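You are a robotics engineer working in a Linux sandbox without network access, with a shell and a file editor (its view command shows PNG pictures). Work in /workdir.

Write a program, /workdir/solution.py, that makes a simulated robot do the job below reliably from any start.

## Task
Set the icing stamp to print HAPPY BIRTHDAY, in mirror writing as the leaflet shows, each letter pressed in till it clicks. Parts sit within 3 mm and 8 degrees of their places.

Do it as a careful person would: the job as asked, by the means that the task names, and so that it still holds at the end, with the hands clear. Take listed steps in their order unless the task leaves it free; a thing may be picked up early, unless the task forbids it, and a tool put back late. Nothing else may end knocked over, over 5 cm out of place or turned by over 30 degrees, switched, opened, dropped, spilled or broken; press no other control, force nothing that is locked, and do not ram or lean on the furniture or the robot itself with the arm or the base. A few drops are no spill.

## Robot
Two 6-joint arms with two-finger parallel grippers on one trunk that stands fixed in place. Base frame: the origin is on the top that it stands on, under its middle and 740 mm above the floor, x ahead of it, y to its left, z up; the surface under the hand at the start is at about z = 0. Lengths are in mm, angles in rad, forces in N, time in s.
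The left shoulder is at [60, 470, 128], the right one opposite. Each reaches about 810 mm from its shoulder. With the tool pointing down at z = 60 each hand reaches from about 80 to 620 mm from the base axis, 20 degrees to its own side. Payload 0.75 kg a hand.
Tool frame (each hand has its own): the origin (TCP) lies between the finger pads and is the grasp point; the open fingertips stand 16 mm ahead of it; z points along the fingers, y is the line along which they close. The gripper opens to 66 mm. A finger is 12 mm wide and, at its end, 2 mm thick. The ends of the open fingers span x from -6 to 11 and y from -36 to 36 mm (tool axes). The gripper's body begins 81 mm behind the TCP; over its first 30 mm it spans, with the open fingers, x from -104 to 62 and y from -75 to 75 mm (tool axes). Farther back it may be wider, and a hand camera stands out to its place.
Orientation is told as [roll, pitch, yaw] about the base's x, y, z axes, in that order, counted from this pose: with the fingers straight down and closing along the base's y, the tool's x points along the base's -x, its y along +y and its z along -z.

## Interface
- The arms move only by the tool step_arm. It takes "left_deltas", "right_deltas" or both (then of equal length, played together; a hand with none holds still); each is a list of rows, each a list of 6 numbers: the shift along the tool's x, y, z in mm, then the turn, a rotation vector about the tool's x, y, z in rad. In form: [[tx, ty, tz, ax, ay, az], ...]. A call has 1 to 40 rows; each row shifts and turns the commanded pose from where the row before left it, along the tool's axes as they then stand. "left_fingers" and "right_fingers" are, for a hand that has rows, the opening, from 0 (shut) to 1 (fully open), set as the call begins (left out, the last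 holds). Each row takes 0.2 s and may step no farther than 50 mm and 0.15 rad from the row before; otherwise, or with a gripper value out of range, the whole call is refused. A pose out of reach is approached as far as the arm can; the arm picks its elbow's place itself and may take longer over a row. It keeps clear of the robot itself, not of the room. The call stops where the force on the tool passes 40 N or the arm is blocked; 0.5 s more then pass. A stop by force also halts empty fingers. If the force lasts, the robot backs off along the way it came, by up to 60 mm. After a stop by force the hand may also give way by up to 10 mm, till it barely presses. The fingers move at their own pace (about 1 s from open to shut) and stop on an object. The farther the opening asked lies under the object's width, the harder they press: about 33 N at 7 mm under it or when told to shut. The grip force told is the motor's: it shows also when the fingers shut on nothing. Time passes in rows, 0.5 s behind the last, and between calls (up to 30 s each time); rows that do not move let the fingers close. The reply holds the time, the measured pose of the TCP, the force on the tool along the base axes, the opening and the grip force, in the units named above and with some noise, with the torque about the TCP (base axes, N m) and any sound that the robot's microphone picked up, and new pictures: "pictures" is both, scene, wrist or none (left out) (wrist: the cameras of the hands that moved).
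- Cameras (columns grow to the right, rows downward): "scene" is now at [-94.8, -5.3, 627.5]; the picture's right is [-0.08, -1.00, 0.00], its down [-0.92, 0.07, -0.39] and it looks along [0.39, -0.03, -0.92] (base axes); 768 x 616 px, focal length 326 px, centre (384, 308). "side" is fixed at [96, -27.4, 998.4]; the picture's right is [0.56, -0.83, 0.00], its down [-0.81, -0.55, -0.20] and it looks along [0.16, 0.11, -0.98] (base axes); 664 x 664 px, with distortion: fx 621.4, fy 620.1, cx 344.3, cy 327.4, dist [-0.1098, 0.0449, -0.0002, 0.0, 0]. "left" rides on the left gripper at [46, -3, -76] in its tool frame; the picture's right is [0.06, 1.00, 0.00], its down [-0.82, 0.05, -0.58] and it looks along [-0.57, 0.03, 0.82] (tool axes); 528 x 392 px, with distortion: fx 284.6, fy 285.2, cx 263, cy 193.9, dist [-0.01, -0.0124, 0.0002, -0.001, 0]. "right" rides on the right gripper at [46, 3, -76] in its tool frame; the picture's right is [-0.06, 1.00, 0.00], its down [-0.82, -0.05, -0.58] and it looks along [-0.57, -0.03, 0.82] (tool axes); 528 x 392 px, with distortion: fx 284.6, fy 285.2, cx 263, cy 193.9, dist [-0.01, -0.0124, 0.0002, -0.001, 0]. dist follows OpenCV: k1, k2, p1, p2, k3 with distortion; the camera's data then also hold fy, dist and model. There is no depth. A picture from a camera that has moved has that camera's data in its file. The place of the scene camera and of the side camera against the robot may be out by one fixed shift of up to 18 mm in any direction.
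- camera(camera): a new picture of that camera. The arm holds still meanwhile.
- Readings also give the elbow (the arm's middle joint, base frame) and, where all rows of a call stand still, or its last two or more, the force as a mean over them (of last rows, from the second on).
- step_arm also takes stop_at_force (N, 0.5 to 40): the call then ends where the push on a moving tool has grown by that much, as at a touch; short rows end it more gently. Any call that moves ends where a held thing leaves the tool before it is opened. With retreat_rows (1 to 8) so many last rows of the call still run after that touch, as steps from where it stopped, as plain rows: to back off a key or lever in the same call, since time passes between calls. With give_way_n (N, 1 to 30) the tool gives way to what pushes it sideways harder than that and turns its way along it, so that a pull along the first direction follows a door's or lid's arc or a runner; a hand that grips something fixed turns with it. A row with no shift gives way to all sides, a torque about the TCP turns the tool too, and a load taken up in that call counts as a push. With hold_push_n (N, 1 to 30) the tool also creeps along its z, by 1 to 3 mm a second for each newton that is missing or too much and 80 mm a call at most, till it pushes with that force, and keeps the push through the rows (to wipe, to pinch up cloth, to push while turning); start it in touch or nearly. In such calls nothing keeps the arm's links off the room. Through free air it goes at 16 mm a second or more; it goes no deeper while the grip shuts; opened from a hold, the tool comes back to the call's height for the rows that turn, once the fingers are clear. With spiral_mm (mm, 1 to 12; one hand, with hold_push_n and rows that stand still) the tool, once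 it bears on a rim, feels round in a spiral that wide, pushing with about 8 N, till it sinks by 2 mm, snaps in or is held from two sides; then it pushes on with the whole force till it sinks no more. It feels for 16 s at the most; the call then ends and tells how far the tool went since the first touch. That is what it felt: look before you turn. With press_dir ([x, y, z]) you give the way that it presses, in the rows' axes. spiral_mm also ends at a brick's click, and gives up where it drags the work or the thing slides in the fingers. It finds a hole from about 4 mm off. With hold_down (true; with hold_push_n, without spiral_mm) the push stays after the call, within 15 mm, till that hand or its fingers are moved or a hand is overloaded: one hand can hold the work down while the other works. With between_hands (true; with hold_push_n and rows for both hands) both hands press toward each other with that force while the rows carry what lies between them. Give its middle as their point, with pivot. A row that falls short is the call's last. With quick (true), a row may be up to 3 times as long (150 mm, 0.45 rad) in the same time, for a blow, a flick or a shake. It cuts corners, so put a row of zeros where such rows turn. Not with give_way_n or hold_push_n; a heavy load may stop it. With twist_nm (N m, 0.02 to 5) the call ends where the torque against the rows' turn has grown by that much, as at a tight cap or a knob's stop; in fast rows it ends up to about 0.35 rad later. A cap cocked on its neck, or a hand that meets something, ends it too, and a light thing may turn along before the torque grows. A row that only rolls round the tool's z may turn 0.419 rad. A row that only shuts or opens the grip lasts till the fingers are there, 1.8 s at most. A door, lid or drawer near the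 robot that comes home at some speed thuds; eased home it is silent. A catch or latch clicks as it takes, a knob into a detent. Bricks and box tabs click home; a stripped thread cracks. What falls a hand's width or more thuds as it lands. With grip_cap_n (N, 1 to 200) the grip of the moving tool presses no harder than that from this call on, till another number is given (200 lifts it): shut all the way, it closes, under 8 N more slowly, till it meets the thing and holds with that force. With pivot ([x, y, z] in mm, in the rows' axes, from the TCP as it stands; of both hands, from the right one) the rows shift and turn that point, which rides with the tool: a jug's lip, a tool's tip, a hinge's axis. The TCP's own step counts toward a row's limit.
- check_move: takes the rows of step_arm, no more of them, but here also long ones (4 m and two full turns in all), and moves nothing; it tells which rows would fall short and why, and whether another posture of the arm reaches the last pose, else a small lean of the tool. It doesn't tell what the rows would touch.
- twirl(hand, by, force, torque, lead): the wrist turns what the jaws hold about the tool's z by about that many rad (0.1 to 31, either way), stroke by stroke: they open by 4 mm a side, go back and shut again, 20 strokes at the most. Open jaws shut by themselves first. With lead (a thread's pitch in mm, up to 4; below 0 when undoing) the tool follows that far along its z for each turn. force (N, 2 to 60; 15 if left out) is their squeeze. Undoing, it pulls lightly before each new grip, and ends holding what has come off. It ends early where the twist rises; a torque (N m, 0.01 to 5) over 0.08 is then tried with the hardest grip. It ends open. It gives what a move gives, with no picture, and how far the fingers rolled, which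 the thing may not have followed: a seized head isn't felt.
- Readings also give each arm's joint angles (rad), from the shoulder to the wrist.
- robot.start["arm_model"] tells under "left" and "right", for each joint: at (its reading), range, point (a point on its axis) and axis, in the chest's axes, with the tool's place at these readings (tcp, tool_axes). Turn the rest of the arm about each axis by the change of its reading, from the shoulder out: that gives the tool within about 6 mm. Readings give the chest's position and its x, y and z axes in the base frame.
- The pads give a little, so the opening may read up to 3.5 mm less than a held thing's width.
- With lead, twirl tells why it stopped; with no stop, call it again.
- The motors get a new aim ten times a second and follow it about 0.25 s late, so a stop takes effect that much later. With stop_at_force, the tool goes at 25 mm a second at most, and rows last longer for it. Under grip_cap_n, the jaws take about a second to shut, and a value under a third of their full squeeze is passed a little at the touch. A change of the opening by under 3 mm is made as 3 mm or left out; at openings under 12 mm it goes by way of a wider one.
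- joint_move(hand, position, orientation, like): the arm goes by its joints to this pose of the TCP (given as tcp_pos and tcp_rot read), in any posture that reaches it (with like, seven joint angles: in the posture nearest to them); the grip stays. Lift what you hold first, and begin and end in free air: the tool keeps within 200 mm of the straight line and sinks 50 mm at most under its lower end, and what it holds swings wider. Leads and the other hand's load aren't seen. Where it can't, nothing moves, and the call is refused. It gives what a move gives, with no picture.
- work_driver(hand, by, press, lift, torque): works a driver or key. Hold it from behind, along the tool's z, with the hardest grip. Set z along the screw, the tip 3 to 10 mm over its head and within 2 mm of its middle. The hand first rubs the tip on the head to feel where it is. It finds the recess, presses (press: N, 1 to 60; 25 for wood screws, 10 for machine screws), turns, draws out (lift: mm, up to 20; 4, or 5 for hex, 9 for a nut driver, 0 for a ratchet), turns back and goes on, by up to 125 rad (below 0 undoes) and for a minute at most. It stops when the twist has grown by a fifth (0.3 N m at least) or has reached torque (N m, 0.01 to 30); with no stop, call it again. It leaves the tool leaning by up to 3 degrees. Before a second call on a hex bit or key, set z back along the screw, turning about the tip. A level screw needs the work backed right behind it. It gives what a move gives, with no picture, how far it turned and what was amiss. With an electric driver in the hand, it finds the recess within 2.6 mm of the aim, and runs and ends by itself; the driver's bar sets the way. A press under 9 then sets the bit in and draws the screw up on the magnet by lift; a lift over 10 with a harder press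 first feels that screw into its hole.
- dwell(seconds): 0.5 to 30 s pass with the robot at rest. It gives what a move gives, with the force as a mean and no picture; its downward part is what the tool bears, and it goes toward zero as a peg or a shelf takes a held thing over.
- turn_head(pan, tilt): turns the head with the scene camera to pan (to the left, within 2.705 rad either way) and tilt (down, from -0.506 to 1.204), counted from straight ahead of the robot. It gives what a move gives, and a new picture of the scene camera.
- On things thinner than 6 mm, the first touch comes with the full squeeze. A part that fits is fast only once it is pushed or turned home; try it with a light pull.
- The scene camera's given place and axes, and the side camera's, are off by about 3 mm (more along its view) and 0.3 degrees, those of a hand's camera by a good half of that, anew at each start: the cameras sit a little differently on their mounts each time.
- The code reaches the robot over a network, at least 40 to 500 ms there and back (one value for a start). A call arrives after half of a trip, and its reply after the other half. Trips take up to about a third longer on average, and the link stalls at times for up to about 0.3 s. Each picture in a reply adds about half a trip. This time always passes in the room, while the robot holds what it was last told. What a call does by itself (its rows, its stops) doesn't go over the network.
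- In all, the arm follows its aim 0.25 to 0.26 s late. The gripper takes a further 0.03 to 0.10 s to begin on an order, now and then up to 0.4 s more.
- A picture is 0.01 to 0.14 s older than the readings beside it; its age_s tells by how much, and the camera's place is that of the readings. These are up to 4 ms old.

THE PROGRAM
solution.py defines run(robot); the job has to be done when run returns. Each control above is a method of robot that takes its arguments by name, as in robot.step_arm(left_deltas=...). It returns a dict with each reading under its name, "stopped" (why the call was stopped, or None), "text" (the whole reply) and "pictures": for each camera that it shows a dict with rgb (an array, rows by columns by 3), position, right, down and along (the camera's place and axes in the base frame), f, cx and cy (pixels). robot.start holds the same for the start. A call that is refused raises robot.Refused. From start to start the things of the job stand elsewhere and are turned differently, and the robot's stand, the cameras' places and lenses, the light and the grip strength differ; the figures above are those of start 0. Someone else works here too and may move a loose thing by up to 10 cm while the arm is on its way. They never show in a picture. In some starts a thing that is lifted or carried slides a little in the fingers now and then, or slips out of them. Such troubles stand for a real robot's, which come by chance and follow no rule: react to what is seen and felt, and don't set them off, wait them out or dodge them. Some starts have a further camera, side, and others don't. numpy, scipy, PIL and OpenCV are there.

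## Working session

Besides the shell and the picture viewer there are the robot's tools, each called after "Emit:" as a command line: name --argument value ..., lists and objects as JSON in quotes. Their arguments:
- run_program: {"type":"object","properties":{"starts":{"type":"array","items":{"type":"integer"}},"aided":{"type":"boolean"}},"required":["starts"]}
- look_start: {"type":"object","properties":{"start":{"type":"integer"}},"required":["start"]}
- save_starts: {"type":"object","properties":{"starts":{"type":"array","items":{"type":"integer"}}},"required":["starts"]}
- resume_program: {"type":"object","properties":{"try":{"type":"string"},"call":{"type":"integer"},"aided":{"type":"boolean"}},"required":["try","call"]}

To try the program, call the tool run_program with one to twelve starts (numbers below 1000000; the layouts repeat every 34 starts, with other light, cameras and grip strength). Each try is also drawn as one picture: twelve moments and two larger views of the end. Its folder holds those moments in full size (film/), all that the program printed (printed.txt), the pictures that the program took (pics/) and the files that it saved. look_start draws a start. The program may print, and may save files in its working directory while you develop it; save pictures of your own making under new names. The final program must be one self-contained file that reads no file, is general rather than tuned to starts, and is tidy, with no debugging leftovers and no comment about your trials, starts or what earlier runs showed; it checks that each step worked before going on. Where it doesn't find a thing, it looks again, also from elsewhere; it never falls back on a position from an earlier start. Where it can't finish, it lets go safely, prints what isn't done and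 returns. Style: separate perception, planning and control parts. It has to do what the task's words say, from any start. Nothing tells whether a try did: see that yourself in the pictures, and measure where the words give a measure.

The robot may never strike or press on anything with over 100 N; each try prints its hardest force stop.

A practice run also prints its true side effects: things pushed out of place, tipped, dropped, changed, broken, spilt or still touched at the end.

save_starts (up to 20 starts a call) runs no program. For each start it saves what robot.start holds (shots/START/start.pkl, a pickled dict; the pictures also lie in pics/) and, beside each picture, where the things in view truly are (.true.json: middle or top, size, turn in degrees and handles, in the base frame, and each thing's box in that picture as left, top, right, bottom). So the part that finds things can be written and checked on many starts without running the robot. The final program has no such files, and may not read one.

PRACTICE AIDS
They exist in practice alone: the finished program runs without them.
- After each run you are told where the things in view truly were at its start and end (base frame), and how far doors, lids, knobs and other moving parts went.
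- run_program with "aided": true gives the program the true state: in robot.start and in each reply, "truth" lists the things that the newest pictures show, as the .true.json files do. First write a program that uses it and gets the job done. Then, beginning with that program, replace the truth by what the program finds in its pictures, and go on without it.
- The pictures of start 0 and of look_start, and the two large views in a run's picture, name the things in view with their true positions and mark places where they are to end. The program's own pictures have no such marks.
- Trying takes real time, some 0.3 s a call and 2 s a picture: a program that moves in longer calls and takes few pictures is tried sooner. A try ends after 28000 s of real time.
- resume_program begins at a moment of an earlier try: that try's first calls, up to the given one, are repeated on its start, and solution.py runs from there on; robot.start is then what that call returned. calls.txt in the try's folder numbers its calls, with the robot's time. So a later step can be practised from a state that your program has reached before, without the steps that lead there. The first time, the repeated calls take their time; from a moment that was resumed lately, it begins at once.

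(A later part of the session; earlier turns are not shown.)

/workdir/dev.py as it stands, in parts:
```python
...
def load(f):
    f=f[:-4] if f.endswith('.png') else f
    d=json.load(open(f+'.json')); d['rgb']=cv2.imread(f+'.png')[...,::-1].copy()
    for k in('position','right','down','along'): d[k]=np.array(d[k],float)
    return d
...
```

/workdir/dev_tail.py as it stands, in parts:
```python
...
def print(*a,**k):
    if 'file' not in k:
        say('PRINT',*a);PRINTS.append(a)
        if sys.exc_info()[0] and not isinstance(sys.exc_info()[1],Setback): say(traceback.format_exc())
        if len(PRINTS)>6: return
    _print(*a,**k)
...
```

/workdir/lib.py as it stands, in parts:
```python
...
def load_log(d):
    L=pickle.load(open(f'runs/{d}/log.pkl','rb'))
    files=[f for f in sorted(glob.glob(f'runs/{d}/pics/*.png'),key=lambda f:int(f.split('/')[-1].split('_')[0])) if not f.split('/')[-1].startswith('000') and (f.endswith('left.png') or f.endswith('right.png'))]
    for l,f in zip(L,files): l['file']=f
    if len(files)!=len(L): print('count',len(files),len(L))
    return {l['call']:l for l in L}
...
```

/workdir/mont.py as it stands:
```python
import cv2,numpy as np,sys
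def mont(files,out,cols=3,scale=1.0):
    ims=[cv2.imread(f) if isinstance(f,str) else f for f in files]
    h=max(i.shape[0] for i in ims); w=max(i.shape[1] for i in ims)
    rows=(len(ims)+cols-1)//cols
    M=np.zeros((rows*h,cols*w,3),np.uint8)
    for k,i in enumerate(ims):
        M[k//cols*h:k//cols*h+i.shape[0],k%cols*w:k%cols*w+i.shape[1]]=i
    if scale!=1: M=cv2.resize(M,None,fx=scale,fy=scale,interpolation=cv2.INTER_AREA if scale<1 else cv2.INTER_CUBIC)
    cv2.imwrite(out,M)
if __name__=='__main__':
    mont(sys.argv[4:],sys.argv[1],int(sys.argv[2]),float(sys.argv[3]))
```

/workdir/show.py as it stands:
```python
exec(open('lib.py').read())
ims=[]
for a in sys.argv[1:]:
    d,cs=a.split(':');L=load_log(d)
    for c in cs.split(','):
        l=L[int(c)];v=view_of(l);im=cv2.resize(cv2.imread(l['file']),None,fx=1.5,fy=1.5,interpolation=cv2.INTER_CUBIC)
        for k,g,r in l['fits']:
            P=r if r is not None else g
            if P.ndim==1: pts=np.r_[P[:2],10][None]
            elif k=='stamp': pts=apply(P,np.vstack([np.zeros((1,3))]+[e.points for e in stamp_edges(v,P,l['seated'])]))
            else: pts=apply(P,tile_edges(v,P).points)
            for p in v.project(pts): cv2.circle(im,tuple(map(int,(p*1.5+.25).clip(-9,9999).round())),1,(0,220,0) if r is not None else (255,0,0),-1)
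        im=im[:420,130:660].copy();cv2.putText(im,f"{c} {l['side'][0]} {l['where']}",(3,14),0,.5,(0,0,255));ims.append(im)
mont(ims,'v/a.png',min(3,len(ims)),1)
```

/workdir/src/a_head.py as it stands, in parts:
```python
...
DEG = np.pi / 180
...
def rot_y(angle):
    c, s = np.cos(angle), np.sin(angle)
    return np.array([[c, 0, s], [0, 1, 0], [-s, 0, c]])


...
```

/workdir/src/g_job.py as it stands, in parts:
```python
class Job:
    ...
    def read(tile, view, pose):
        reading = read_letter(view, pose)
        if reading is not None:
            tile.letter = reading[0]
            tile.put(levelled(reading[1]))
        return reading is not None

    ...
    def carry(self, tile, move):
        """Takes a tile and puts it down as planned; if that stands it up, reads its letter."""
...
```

View /workdir/v/a.png

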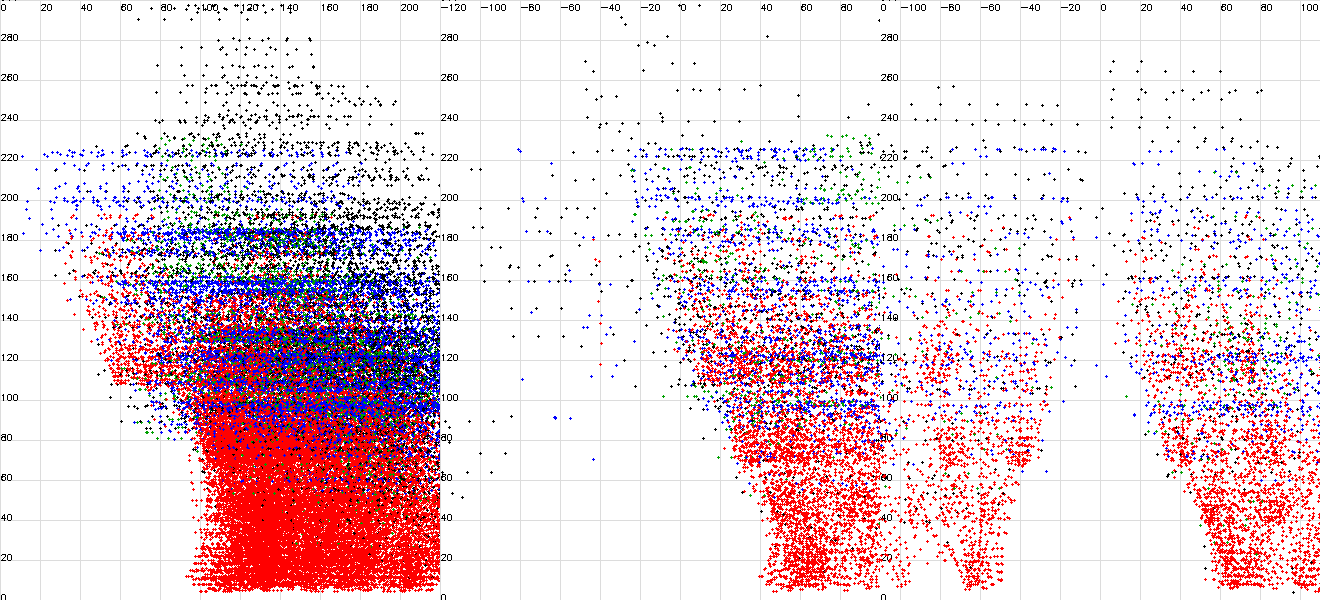

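```bash
cd /workdir && cat > q4.py <<'EOF'
exec(open('lib.py').read())
out=[o for o in pickle.load(open('runs/016_start1/probe.pkl','rb')) if not(o['ok'] or o['early'] or 'meet' not in o['why'])]
for what in('mast','base'):
    oo=[o for o in out if o['what']==what];P=np.array([o['pose'] for o in oo])
    def dist(p):
        if what=='base': return np.hypot(p[...,0]-60,p[...,1]-470)
        ax=rot_y(-12*DEG)@Z;return np.linalg.norm(p-(p@ax)[...,None]*ax,axis=-1)
    print(what,len(oo))
    for z in (16,0,-20,-40,-60,-80,-100,-130,-160,-200):
        print(z,[np.percentile(dist(P[:,:3,:3]@[x,0,z]+P[:,:3,3]),[0,5,25,50]).round().astype(int).tolist() for x in(-80,-40,0,40)])
    for op in(34,66):
      for h in (8,20,40,70,110):
        k=[o['z']==h and o['opening']==op for o in oo]
        if sum(k): print(op,h,sum(k),np.percentile(dist(P[k,:3,3]),[0,5,25,50,75,95,100]))
EOF
python q4.py
```

```text
mast 304
16 [[9, 34, 81, 113], [17, 42, 76, 99], [43, 50, 72, 88], [16, 35, 72, 93]]
0 [[6, 34, 79, 115], [26, 45, 79, 102], [47, 58, 77, 90], [22, 38, 75, 95]]
-20 [[10, 37, 77, 118], [32, 52, 83, 105], [51, 67, 83, 92], [30, 46, 78, 99]]
-40 [[19, 41, 79, 121], [36, 57, 85, 108], [55, 73, 88, 96], [34, 52, 78, 102]]
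-60 [[29, 43, 79, 125], [40, 62, 88, 110], [57, 76, 92, 100], [38, 54, 82, 106]]
-80 [[37, 48, 81, 128], [43, 65, 89, 111], [59, 78, 94, 103], [41, 57, 87, 109]]
-100 [[43, 50, 82, 130], [40, 68, 93, 111], [61, 78, 94, 107], [41, 54, 90, 113]]
-130 [[36, 56, 85, 129], [37, 70, 96, 112], [59, 73, 95, 114], [34, 55, 92, 118]]
-160 [[25, 55, 90, 130], [34, 74, 96, 117], [54, 70, 97, 117], [27, 54, 97, 123]]
-200 [[20, 54, 97, 131], [28, 68, 97, 125], [36, 63, 100, 125], [14, 55, 100, 129]]
34 8 95 [ 56.77  63.39  80.96  89.56 117.97 176.12 207.48]
34 20 27 [ 69.09  76.34  82.7   91.19 125.34 194.93 211.4 ]
34 40 45 [ 66.96  72.73  78.    88.44  99.84 146.3  187.45]
34 70 41 [ 46.95  52.5   63.04  72.38 101.97 152.71 187.66]
34 110 34 [ 47.52  50.81  62.83  83.45  97.73 122.22 158.3 ]
66 8 27 [ 56.12  65.77  84.12  95.53 104.85 126.9  141.27]
66 20 9 [ 56.01  67.67  85.78 108.14 131.72 197.72 203.31]
66 40 14 [ 70.34  79.71  92.82 102.39 120.71 149.66 161.14]
66 70 8 [ 57.11  60.84  76.    83.6   88.82  99.97 105.33]
66 110 4 [68.6  70.18 76.47 82.96 87.74 89.92 90.47]
base 186
16 [[64, 84, 149, 179], [88, 97, 143, 160], [91, 108, 129, 148], [80, 86, 114, 149]]
0 [[65, 85, 149, 181], [89, 99, 143, 162], [89, 115, 133, 147], [79, 91, 113, 150]]
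-20 [[64, 88, 146, 183], [89, 104, 143, 164], [87, 112, 136, 148], [78, 93, 116, 151]]
-40 [[63, 93, 143, 181], [88, 109, 143, 167], [86, 110, 141, 151], [76, 94, 122, 149]]
-60 [[62, 96, 142, 181], [87, 111, 141, 167], [86, 108, 142, 154], [75, 94, 126, 151]]
-80 [[62, 100, 142, 179], [85, 110, 142, 167], [86, 108, 143, 157], [73, 94, 130, 151]]
-100 [[61, 100, 141, 178], [84, 107, 142, 166], [85, 106, 143, 158], [72, 93, 129, 153]]
-130 [[60, 98, 142, 178], [82, 106, 143, 167], [86, 109, 142, 159], [69, 94, 134, 156]]
-160 [[59, 98, 146, 179], [80, 103, 144, 168], [88, 107, 141, 161], [67, 94, 137, 158]]
-200 [[58, 93, 152, 181], [77, 102, 144, 169], [88, 106, 142, 163], [64, 92, 138, 162]]
34 8 56 [116.35 121.19 138.57 155.44 170.   210.23 217.08]
34 20 26 [121.04 124.01 135.78 145.42 157.28 179.6  197.46]
34 40 21 [125.28 127.43 134.77 150.11 158.89 168.31 181.07]
34 70 31 [118.92 123.2  126.61 131.44 136.89 149.03 222.43]
34 110 5 [ 89.03  89.64  92.08  95.23  99.   110.71 113.63]
66 8 19 [121.19 135.63 150.7  169.26 176.12 195.68 217.89]
66 20 9 [134.53 138.34 159.36 164.01 187.67 205.23 210.19]
66 40 6 [134.43 135.38 143.58 167.78 176.51 181.68 183.34]
66 70 8 [125.02 128.49 138.14 145.9  149.62 157.52 159.58]
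66 110 5 [ 91.7   91.92  92.79  93.29 102.57 112.16 114.56]
```

```bash
cd /workdir && grep -n "spots\|PRINT" runs/013_start2/trace.txt | cut -c1-330 | head -30; sed -n '/^\[479\]/,/^\[497\]/p' runs/013_start2/trace.txt | cut -c1-200; python - <<'EOF'
import json
t=json.load(open('/workdir/shots/2/pics/000_scene.true.json'))
t=t if isinstance(t,list) else t.get('things',t)
print([(x['name'][:8],x['centre'][:2]) for x in t])
EOF
```

```text
2:[40] spots 17 [[390, -122], [254, -112], [676, -108], [180, -67], [356, -56], [283, -38], [226, -3], [374, 21], [448, 55], [199, 58], [130, 99], [444, 143], [167, 159], [224, 161], [409, 323], [288, 351], [532, 402]] [491.3 148. ] [ 488.4 -464.3] stamp [322.6 180. ]
116:[227] PRINT Setback: no tile is to be made out at [208.  72.].
117:[229] spots 16 [[390, -122], [254, -112], [676, -108], [180, -67], [356, -56], [283, -38], [226, -3], [448, 55], [130, 99], [532, 402], [189, 62]] [491.3 147.9] [ 488.4 -464.3] stamp [322.9 180.5]
304:[483] PRINT Setback: a tile is not where it was.
305:[485] spots 13 [[390, -122], [676, -108], [532, 402], [676, -156]] [491.3 148. ] [ 488.4 -464.3] stamp [313.4 186.4]
310:[490] PRINT Setback: a tile is not where it was.
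311:[492] spots 14 [[390, -122], [676, -108], [532, 402], [676, -156], [525, 479]] [506.2 250. ] [ 488.4 -464.3] stamp [313.4 186.4]
313:[494] PRINT Setback: the left arm has no clear path.
314:[495] PRINT Setback: the left arm has no clear path.
315:[496] PRINT Setback: the left arm has no clear path.
316:[497] PRINT Setback: the left arm has no clear path.
317:[498] PRINT Setback: the left arm has no clear path.
318:[499] PRINT Setback: the left arm has no clear path.
319:[500] PRINT Setback: the left arm has no clear path.
320:[501] PRINT Setback: the left arm has no clear path.
321:[502] PRINT Setback: the left arm has no clear path.
322:[503] PRINT Setback: the left arm has no clear path.
324:[504] PRINT Setback: the left arm has no clear path.
326:[505] PRINT Setback: the left arm was stopped: stopped in row 5 (left hand): the arm was blocked (forearm on something outside); the commanded pose is now the measured one.
328:[506] PRINT Setback: the left arm has no clear path.
330:[507] PRINT Setback: the left arm was stopped: stopped in row 4 (left hand): the arm was blocked (forearm on something outside); the commanded pose is now the measured one.
332:[508] PRINT Setback: the left arm was stopped: stopped in row 2 (left hand): the arm was blocked; the commanded pose is now the measured one.
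334:[509] PRINT Setback: the left arm has no clear path.
336:[510] PRINT Setback: the left arm was stopped: stopped in row 3 (left hand): the arm was blocked (forearm on something outside); the commanded pose is now the measured one.
338:[511] PRINT Setback: the left arm has no clear path.
340:[512] PRINT Setback: the left arm was stopped: stopped in row 3 (left hand): the arm was blocked (forearm on something outside); the commanded pose is now the measured one.
342:[513] PRINT Setback: the left arm was stopped: stopped in row 2 (left hand): the arm was blocked (hand on the robot's body); the commanded pose is now the measured one.
344:[514] PRINT Setback: the left arm was stopped: stopped in row 2 (left hand): the arm was blocked (hand on the robot's body); the commanded pose is now the measured one.
346:[515] PRINT Setback: the left arm was stopped: stopped in row 2 (left hand): the arm was blocked (hand on the robot's body); the commanded pose is now the measured one.
348:[516] PRINT Setback: the left arm was stopped: stopped in row 2 (left hand): the arm was blocked (hand on the robot's body); the commanded pose is now the measured one.
[479]    carry tile (49, 49) [ 0.5 -0.8 -1.  -3.8 -2.  -1.4]
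[479]    read I
[481]    inspect rest (23, 25) [-2.   2.9  9.9]
[481]    evidence [-50.1  -8.5   0.1  27.2]
[481] move [ 251.7 -108.9] None ('left', 56.3, 's', array([298.,  18.]))
[483]    take tile None 
[483] PRINT Setback: a tile is not where it was.
[485] spots 13 [[390, -122], [676, -108], [532, 402], [676, -156]] [491.3 148. ] [ 488.4 -464.3] stamp [313.4 186.4]
[487]    inspect rest (54, 63) [ 1.7 -1.8  9. ]
[487]    evidence [-22.9  -1.2  -7.6 -41.1]
[487] move [ 253.4 -110.6] None ('left', 55.8, 's', array([280.,  36.]))
[490]    take tile None 
[490] PRINT Setback: a tile is not where it was.
[492] spots 14 [[390, -122], [676, -108], [532, 402], [676, -156], [525, 479]] [506.2 250. ] [ 488.4 -464.3] stamp [313.4 186.4]
[494]    inspect rest None 
[494] PRINT Setback: the left arm has no clear path.
[495] PRINT Setback: the left arm has no clear path.
[496] PRINT Setback: the left arm has no clear path.
[497] PRINT Setback: the left arm has no clear path.
[('icing st', [327.0, 183.0]), ('h-letter', [168.0, 162.0]), ('a-letter', [134.0, 101.0]), ('p-letter', [378.0, 25.0]), ('p-letter', [412.0, 326.0]), ('y-letter', [256.0, -109.0]), ('b-letter', [395.0, -119.0]), ('i-letter', [185.0, -65.0]), ('r-letter', [227.0, 162.0]), ('t-letter', [535.0, 404.0]), ('h-letter', [453.0, 59.0]), ('d-letter', [447.0, 146.0]), ('a-letter', [203.0, 60.0]), ('y-letter', [287.0, -34.0]), ('l-letter', [354.0, -54.0]), ('v-letter', [227.0, 0.0])]
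```

```bash
cd /workdir && tail -5 runs/013_start2/printed.txt | cut -c1-300; rm -f v/a.png; python show.py 013_start2:481,483,487,490,494; python - <<'EOF'
exec(open('/workdir/lib.py').read())
L=load_log('013_start2')
for c in(479,481,483,487,490,494): print(c,L[c]['side'],L[c]['pose'][:3,3],L[c]['angles'])
EOF
```

```text
Setback: a tile is not where it was.
Setback: the left arm has no clear path.
Setback: the left arm has no clear path.
Setback: the left arm has no clear path.
seated 5 prints 34
479 left [172.05 -21.74  45.36] [-1.16  0.88  0.93 -0.49  1.68 -1.01]
481 left [204.48 -69.88  76.85] [-1.24  1.15  0.2  -0.22  1.94  0.22]
483 left [204.   -71.14  76.61] [-1.24  1.14  0.21 -0.22  1.92  0.22]
487 left [278.19 142.65 202.76] [-0.78  0.57  1.06 -0.51  2.19  0.11]
490 left [270.    45.42 197.47] [-0.88  0.42  1.22 -0.56  1.57 -2.19]
494 left [404.12 184.02 414.03] [-0.51  0.68  1.11 -2.49  2.19 -2.55]
```

View /workdir/v/a.png

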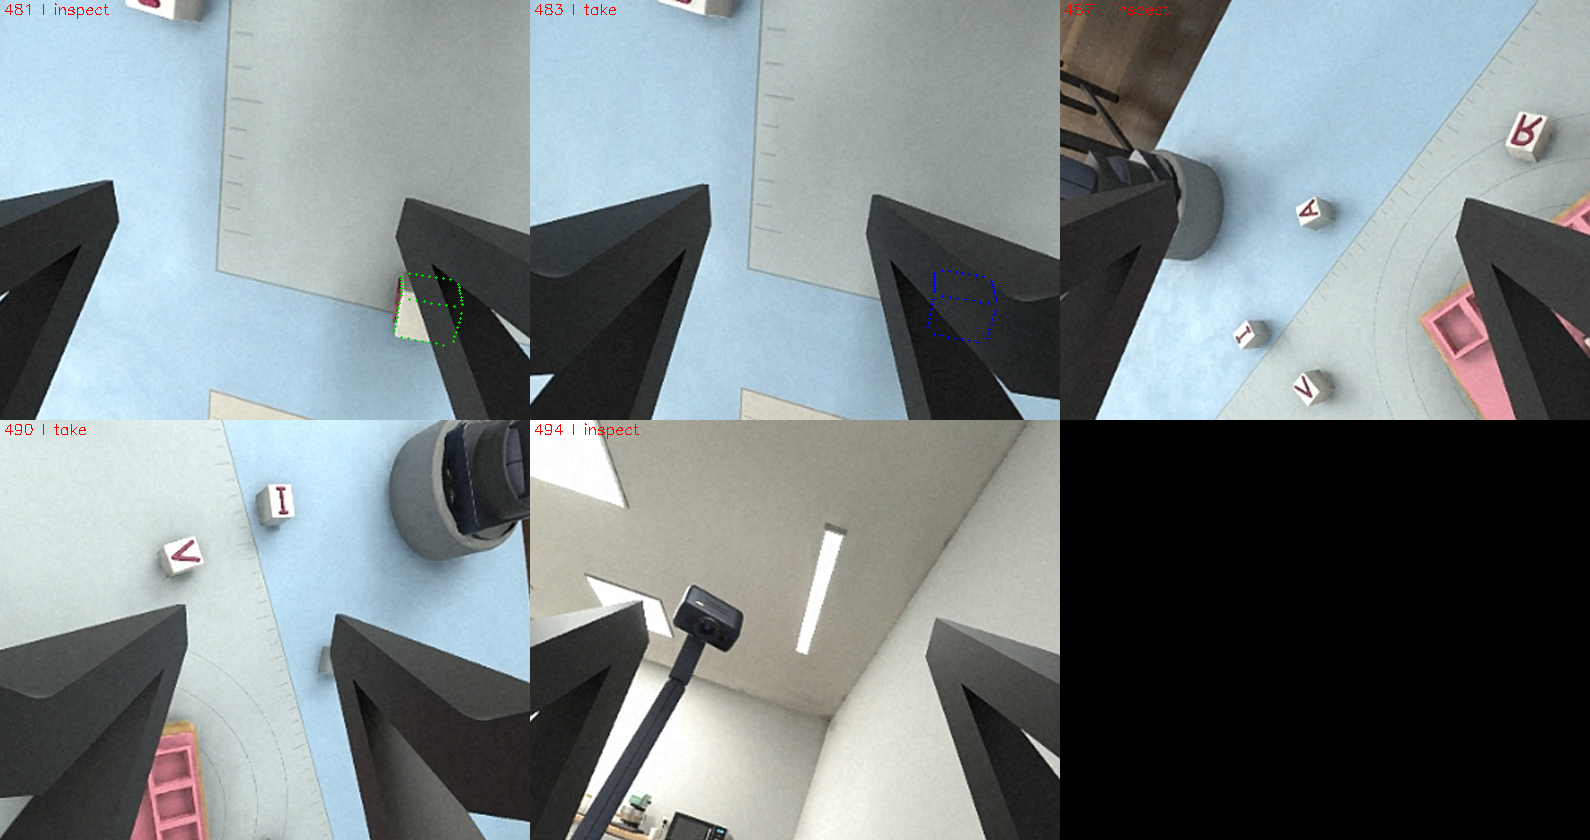

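```bash
cd /workdir && grep -h "calibrated" runs/013_*/trace.txt | cut -c1-200; for s in 4 9 15 17 6; do echo "== $s"; grep "PRINT" runs/013_start$s/trace.txt | cut -c1-160; done; grep -B12 -A10 "not to be seen in the fingers" runs/013_start6/trace.txt | cut -c1-190; grep -B3 "no clear path" runs/013_start17/trace.txt | cut -c1-190
```

```text
[40] calibrated [266.4 201.8] [(10, array([-0.6, -0.2,  0.2,  2.4, -1. ,  2.1])), (6, array([-1.8, -0. ,  0. ,  4.3,  0.8,  0.9]))]
[41] calibrated [186.7 282.1] [(10, array([-1. ,  0.4, -0.3,  3.1, -0.4,  0.8])), (6, array([-0.8, -0.4, -0.3,  2.2,  0.4, -0.6]))]
[42] calibrated [169.2 126.6] [(10, array([-1.5,  0. , -0.2,  4.4,  0.9, -0.8])), (6, array([ 2.4,  1.1, -1. , -5.3, -0.8,  5.2]))]
[40] calibrated [322.6 180. ] [(10, array([ 0.9, -0.2,  0. , -2.9,  1.3,  1. ])), (6, array([-0.1, -0.4,  0.5, -0.5,  1.2, -2.1]))]
[41] calibrated [262.1 193.6] [(10, array([ 1.5, -0.2, -0.2, -3.1,  1.3,  0.7])), (6, array([-0.3, -0.6,  1. ,  1.4, -1. , -5.1]))]
[40] calibrated [310.7 129.5] [(10, array([ 0.2, -0.2, -0. , -0.5,  1.1, -0.6])), (6, array([ 1.1,  0.5, -0.1, -2.8,  0.2, -3.1]))]
[41] calibrated [315.3 162.5] [(10, array([ 0.9,  0.2, -0.4, -0.9,  1.3,  1.9])), (6, array([-1.1, -0.3,  0.4,  3.5, -0.9,  0.7]))]
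[41] calibrated [273.7 186.4] [(10, array([-0.7,  0. , -0.3,  1.4, -0.8, -4.3])), (6, array([-1. , -0.1, -0.4,  1.3,  1.2, -5.1]))]
== 4
[44] PRINT Setback: no tile is to be made out at [446. 143.].
[182] PRINT Setback: a tile is not where it was.
[215] PRINT Setback: no tile is to be made out at [313. -55.].
[749] PRINT Done: every letter of HAPPY BIRTHDAY has clicked into its socket.
== 9
[47] PRINT Setback: no tile is to be made out at [418. 227.].
[751] PRINT Done: every letter of HAPPY BIRTHDAY has clicked into its socket.
== 15
[170] PRINT Setback: a tile is not where it was.
[191] PRINT Setback: no tile is to be made out at [304.  93.].
[480] PRINT Setback: no tile is to be made out at [668. 592.].
[705] PRINT Done: every letter of HAPPY BIRTHDAY has clicked into its socket.
== 17
[46] PRINT Setback: no tile is to be made out at [187. 258.].
[253] PRINT Setback: the left arm has no clear path.
[255] PRINT Setback: the left arm has no clear path.
[257] PRINT Setback: the left arm has no clear path.
[709] PRINT Done: every letter of HAPPY BIRTHDAY has clicked into its socket.
== 6
[442] PRINT Setback: the tile is not to be seen in the fingers.
[731] PRINT Done: every letter of HAPPY BIRTHDAY has clicked into its socket.
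[433]      hold [-1.8 -3.5 -0.2 -0.6  1.2  4.2]
[434]      settle (0.7,) 1 [ 0.   0.1  0.1 -0.3 -0.3 -0.2]
[435]    advance bottom [1.1 1.  9.5] [ 0.2 -0.2 -0.1] force [-2.4  1.1  3.5] w 18.8
[436]    advance bottom [1.1 1.  9.5] [ 0.2 -0.3 -0.1] force [-1.5 -0.9  9.3] w 18.8
[437]    advance bottom [1.6 2.  9.2] [ 0.4 -0.5 -0. ] force [-1.5 -0.4 17.7] w 18.8
[439]    sight_socket tile (26, 42) [ 4.7 -2.   0.2  0.1 -1.2 -1.3]
[439]    read None
[439]    fit_stamp_nearby stamp (127, 152) [ 0.6 -0.3 -0.1 -0.2  0.5 -0.4]
[439]      stamp at [316.1 162.4  -0.4] -100.7
[439]      hold [-3.  -8.5 -0.6 -3.9  1.3  5.6]
[441]      settle (1.5,) 2 [-0.1 -0.2 -0.2  0.7  0.2  1. ]
[442]    sight_socket tile None 
[442] PRINT Setback: the tile is not to be seen in the fingers.
[444] spots 12 [[598, -127], [385, 437]] [531.6 137.2] [ 548.  -461.2] stamp [316.1 162.4]
[448]      settle (2.0,) 2 [ 0.2  0.3  0.7 -0.4  0.4 -5.2]
[449]      settle (2.0,) 1 [-0.2  0.1  0.6  0.6 -0.6  6.3]
[451] SET 4 Y [425.5  56.5]
[453]    take tile (49, 49) [ 0.1 -0.2 -0.7  0.1  1.1 -0.3]
[459]      settle (1.5,) 6 [ 0.2 -0.  -0.5 -0.6 -0.5 -2.6]
[460]      settle (1.5,) 1 [-0.1 -0.4 -0.4  0.5 -1.1  1. ]
[464]    sight_socket tile (47, 48) [ 0.9 -0.8 -0.2 -0.1 -0.5  0.9]
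[464]    read Y
[464]    fit_stamp_nearby stamp (112, 146) [ 0.6 -0.1  0.1 -0.2  0.  -0.4]
[250]      settle (2.0,) 1 [ 0.1  0.3  0.3 -0.5  0.5 -0.7]
[253]    carry tile (46, 49) [ 0.6 -0.1  1.1  0.3  1.  -0.2]
[253]    read Y
[253] PRINT Setback: the left arm has no clear path.
[255] spots 16 [[355, -53], [-21, 46], [363, 51], [429, 182], [382, 185], [347, 346], [287, 356], [335, 439], [186, 476]] [495.3 142.5] [ 488.5 -456.8] stamp [168.2 128. ]
[255] PRINT Setback: the left arm has no clear path.
[257] spots 16 [[355, -53], [-21, 46], [363, 51], [429, 182], [382, 185], [347, 346], [287, 356], [335, 439], [186, 476]] [495.4 142.5] [ 488.5 -456.8] stamp [168.2 128. ]
[257] PRINT Setback: the left arm has no clear path.
```

```bash
cd /workdir && grep -B9 -A6 "is not where it was" runs/013_start4/trace.txt | cut -c1-230; grep -B9 -A6 "is not where it was" runs/013_start15/trace.txt | cut -c1-230; grep -A2 -B4 "made out at \[313" runs/013_start4/trace.txt | cut -c1-230; grep -A2 -B4 "made out at \[304" runs/013_start15/trace.txt | cut -c1-230
```

```text
[170]      settle (1.5,) 2 [ 0.   0.  -0.2  1.3  0.7 -1.2]
[174]      settle (2.0,) 1 [-0.2 -0.2 -0.4  0.1 -1.4  0.2]
[175]      settle (2.0,) 1 [-0.1  0.   0.1  1.9 -0.7  0.2]
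[178]    carry tile (46, 49) [ 1.  -0.6  0.4  3.9  2.  -1.2]
[178]    read P
[180]    inspect rest (21, 28) [ 0.2 -0.3  7.8]
[180]    evidence [31.9 -9.  -7.8 -8.8]
[180] move [312.5 -54.6] None ('left', 2.7, 's', array([298.,   0.]))
[182]    take tile None 
[182] PRINT Setback: a tile is not where it was.
[184] spots 17 [[294, -102], [183, -66], [357, -55], [409, -38], [86, 47], [419, 285], [247, 303], [289, 353], [382, 382], [318, 37]] [493.9 149.6] [ 492.3 -464.3] stamp [310.7 129.5]
[186]    inspect rest (22, 28) [-1.7  0.6  8.5]
[186]    evidence [15.8 -8.1 -9.5 -9.7]
[186] move [316.3  37.6] None ('left', 10.9, 's', array([298.,  36.]))
[188]    take tile (37, 49) [-0.2 -0.2 -0.5  0.  -0.3 -0.4]
[189]      settle (1.5,) 1 [-0.  -0.2  0.1 -1.   0.  -0.2]
[158]      settle (1.5,) 1 [-0.  -0.1 -0.1  0.7 -0.8  0.1]
[162]      settle (2.0,) 1 [-0.3 -0.2  0.3  0.6  0.3  1.2]
[163]      settle (2.0,) 1 [-0.2 -0.1  0.3 -0.7 -0.6  0.8]
[166]    carry tile (37, 49) [ 0.8  1.7  0.2 -1.   0.  -0.9]
[166]    read None
[168]    inspect rest (23, 28) [-2.1  0.   8.7]
[168]    evidence [14.6 -8.  -9.6 -9.8]
[168] move [304.4  92.6] None ('left', 9.4, 's', array([280., 108.]))
[170]    take tile None 
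[170] PRINT Setback: a tile is not where it was.
[172] spots 16 [[583, -140], [412, -51], [265, -38], [284, 2], [424, 27], [141, 34], [318, 49], [361, 110], [461, 125], [406, 342], [425, 452], [239, 146]] [525.3 161.8] [ 546.9 -458.3] stamp [185.9 283. ]
[174]    inspect rest (23, 28) [-2.   0.3  9. ]
[174]    evidence [15.9 -7.8 -9.3 -9.9]
[174] move [237.  146.2] None ('left', 3.4, 'U', array([244., 144.]))
[176]    take tile (45, 45) [-0.3  1.9  0.9 -1.  -0.8 -1.5]
[177]      settle (1.5,) 1 [-0.2  0.   0.1 -0.3  0.6 -0.4]
[211]    carry tile (47, 49) [-0.1 -0.3  1.7  3.5  1.3 -1. ]
[211]    read P
[213]    inspect rest None 
[215]    inspect rest None 
[215] PRINT Setback: no tile is to be made out at [313. -55.].
[217] spots 16 [[294, -102], [183, -66], [357, -55], [409, -38], [86, 47], [419, 285], [247, 303], [289, 353], [382, 382]] [493.9 149.6] [ 492.3 -464.3] stamp [310.7 129.5]
[219]    inspect rest (21, 28) [-2.6  0.8  8.5]
[187]    carry tile (49, 49) [-0.1 -0.5 -0.2  1.5 -0.2 -0.9]
[187]    read H
[189]    inspect rest None 
[191]    inspect rest None 
[191] PRINT Setback: no tile is to be made out at [304.  93.].
[193] spots 16 [[583, -140], [412, -51], [265, -38], [284, 2], [424, 27], [141, 34], [318, 49], [361, 110], [461, 125], [406, 342], [425, 452], [668, 592]] [525.3 161.8] [ 546.9 -458.3] stamp [185.9 283. ]
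[195]    inspect rest (48, 49) [ 2.2 -4.9  9.9]
```

```bash
cd /workdir && rm -f v/a.png; python show.py 013_start1:419,421,427,436,438,448 2>&1 | tail -2; sed -n '/^\[40[0-9]\]/,/^\[432\]/p' runs/013_start1/trace.txt | cut -c1-150 | tail -32
```

```text
      ~^^^^^^^^
KeyError: 421
[401]    inspect rest (28, 28) [-5.4 -1.  10.9]
[401]    evidence [78.2 -7.5  0.  -6. ]
[401]    read L
[403]    inspect rest (24, 28) [-2.7  0.3  7.8]
[403]    evidence [-8.7  1.3 -9.5 -9.7]
[403] move [75.8  1.8] None ('left', 5.6, 's', array([118.,   0.]))
[405]    take tile (27, 28) [ 0.2  0.   0.8  0.5 -0.3  0.6]
[411]      settle (1.5,) 6 [ 0.   0.1 -0.3  1.5  0.7 -1.3]
[413]      settle (1.5,) 2 [-0.2  0.1 -0.4  2.6 -4.9 23.3]
[415] PRINT Setback: the fingers shut to 0 mm.
[417] spots 12 [[219, -158], [145, -85], [376, -66]] [448.9 154.4] [ 450.8 -458. ] stamp [265.8 203.2]
[419]    inspect rest (40, 49) [ 0.8 -0.8  8.1]
[419]    evidence [-14.6  27.7  -7.6  -7.6]
[419] move [77.   0.7] None ('left', 7.0, 's', array([118.,   0.]))
[422]    take tile (23, 28) [ 0.2  0.1 -0.7 -0.8  0.8  0.3]
[428]      settle (1.5,) 6 [ 0.8  0.1  0.3  0.3 -0.8 -0.5]
[430]      settle (1.5,) 2 [ 0.4  0.   0.3  1.4 -4.5 18.9]
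[432] PRINT Setback: the fingers shut to 0 mm.
```

```bash
cd /workdir && rm -f v/a.png; python show.py 013_start1:403,419,422,436,438,448 2>&1 | tail -2
```

```text
(no output)
```

View /workdir/v/a.png

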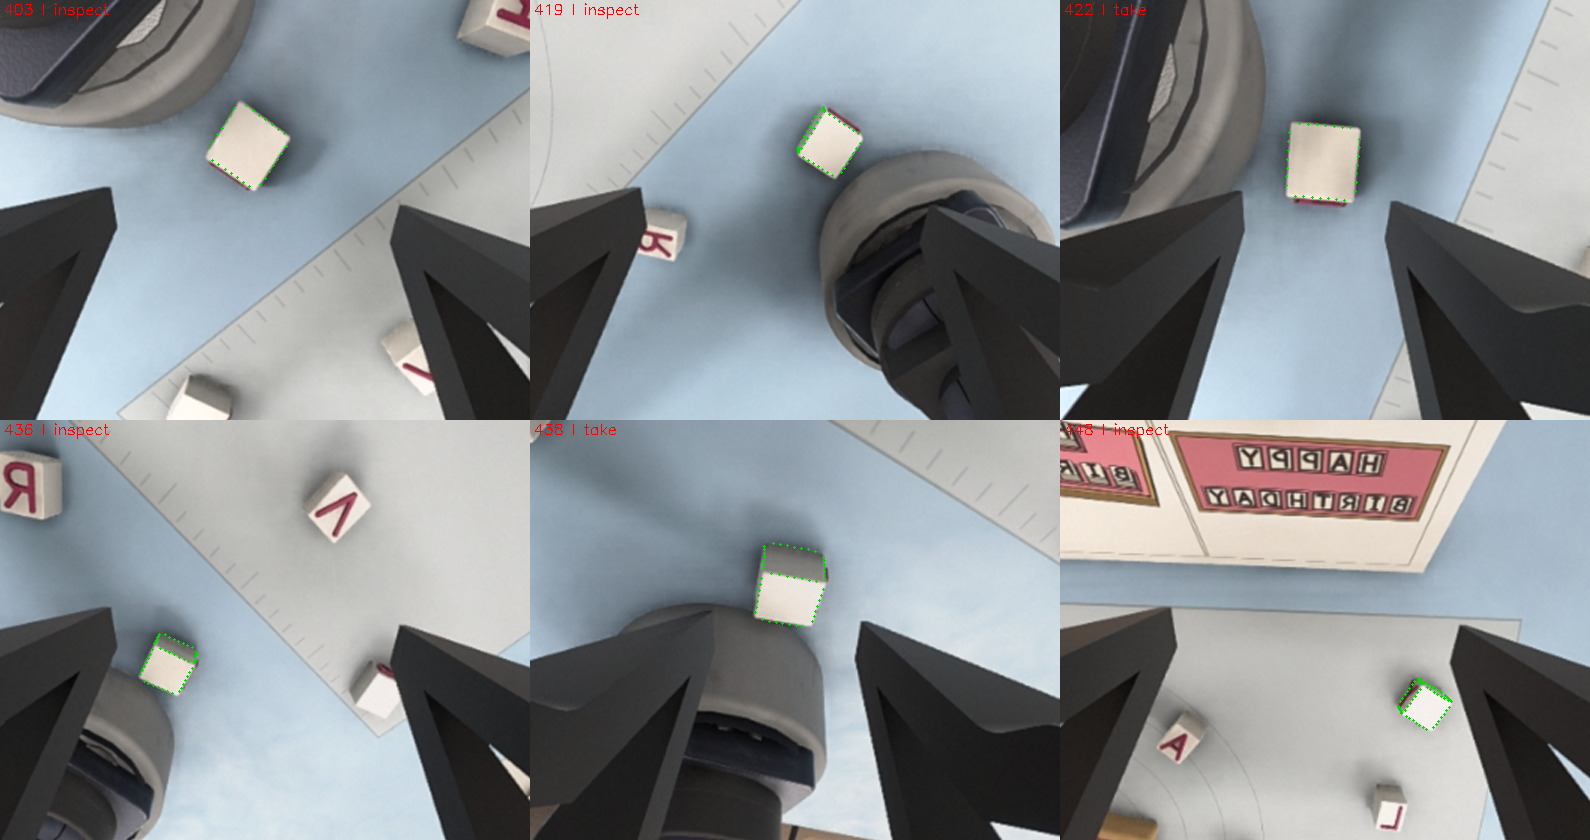

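```bash
cd /workdir && cat > q5.py <<'EOF'
import glob,re,numpy as np
np.set_printoptions(linewidth=200,suppress=True,precision=1)
num=lambda s:np.array([float(x) for x in re.findall(r'-?\d+\.?\d*',s)])
ev=[];holds=[];carry=[];sett=[]
for f in sorted(glob.glob('runs/01[123]_*/trace.txt')):
    first=False
    for l in open(f):
        if 'evidence' in l: ev.append(np.sort(num(l.split('evidence')[1]))[::-1])
        if ' SET ' in l: first=True
        if '     hold' in l and first: holds.append((f[5:16],l.split()[0],num(l.split('hold')[1])));first=False
        if 'carry tile (' in l: carry.append((f[5:16],l.split()[0],num(l.split(')')[1])))
        if 'slipped' in l or 'leaves' in l or 'left the' in l: print(f,l[:200])
ev=np.array(ev);print(len(ev),'first<0',(ev[:,0]<0).mean(),'first<2',(ev[:,0]<2).mean(),ev[ev[:,0]<2][:30].tolist())
H=np.array([h[2] for h in holds]);print(len(H),H.mean(0),H.std(0))
for h in holds:
    if np.abs(h[2][3:]-H.mean(0)[3:]).max()>3.5 or np.abs(h[2][:3]).max()>5: print(h)
H=np.array([h[2] for h in carry]);print(len(H),H.mean(0),H.std(0))
for h in carry:
    if np.abs(h[2][3:]).max()>6 or np.abs(h[2][:3]).max()>8: print(h)
EOF
python q5.py
```

```text
465 first<0 0.13118279569892474 first<2 0.15483870967741936 [[-7.2, -7.8, -9.6, -10.0], [-5.2, -9.1, -9.7, -19.4], [-7.7, -8.4, -9.5, -10.1], [-2.9, -9.1, -10.6, -19.9], [-0.5, -9.0, -10.5, -19.1], [-0.1, -8.0, -9.2, -9.9], [-6.6, -8.2, -9.4, -10.0], [-2.6, -7.9, -8.8, -10.0], [0.0, -6.9, -7.2, -51.5], [0.0, -5.9, -7.6, -48.6], [0.0, -2.8, -9.2, -13.7], [0.5, -7.5, -9.3, -52.0], [-6.1, -9.1, -10.0, -18.8], [-5.9, -9.9, -10.2, -20.0], [-6.2, -7.2, -15.6, -17.7], [-2.1, -7.8, -9.3, -9.5], [-6.3, -6.4, -10.7, -17.7], [-0.6, -7.7, -9.5, -10.2], [-3.1, -8.9, -10.8, -18.9], [1.6, -7.3, -14.6, -17.2], [-6.1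, -9.7, -9.9, -19.7], [0.2, -6.7, -15.5, -17.1], [-8.2, -8.8, -9.0, -9.9], [-2.0, -5.5, -24.0, -39.7], [-7.8, -8.5, -11.4, -13.7], [-1.7, -7.6, -16.0, -41.5], [-7.9, -8.2, -12.2, -13.8], [-1.7, -7.6, -16.0, -41.4], [-7.7, -8.1, -12.7, -14.2], [-2.2, -8.0, -15.9, -40.8]]
272 [ 0.1 -0.8 -0.1 -0.2 -0.1 -0. ] [0.6 0.8 0.4 0.9 0.2 1.1]
('013_start22', '[564]', array([ 0.8, -0.3,  0.3,  0.9, -0.2,  6.4]))
('013_start6/', '[429]', array([-0. , -2.7, -0.5,  1.5,  0.8,  3.7]))
206 [ 0.2 -0.3  0.  -0.3  0.7 -0.2] [0.6 0.6 1.2 2.  1.9 0.8]
('013_start2/', '[296]', array([ 0.1,  0.1, -6.2, -7.5, -1.1, -1.5]))
```

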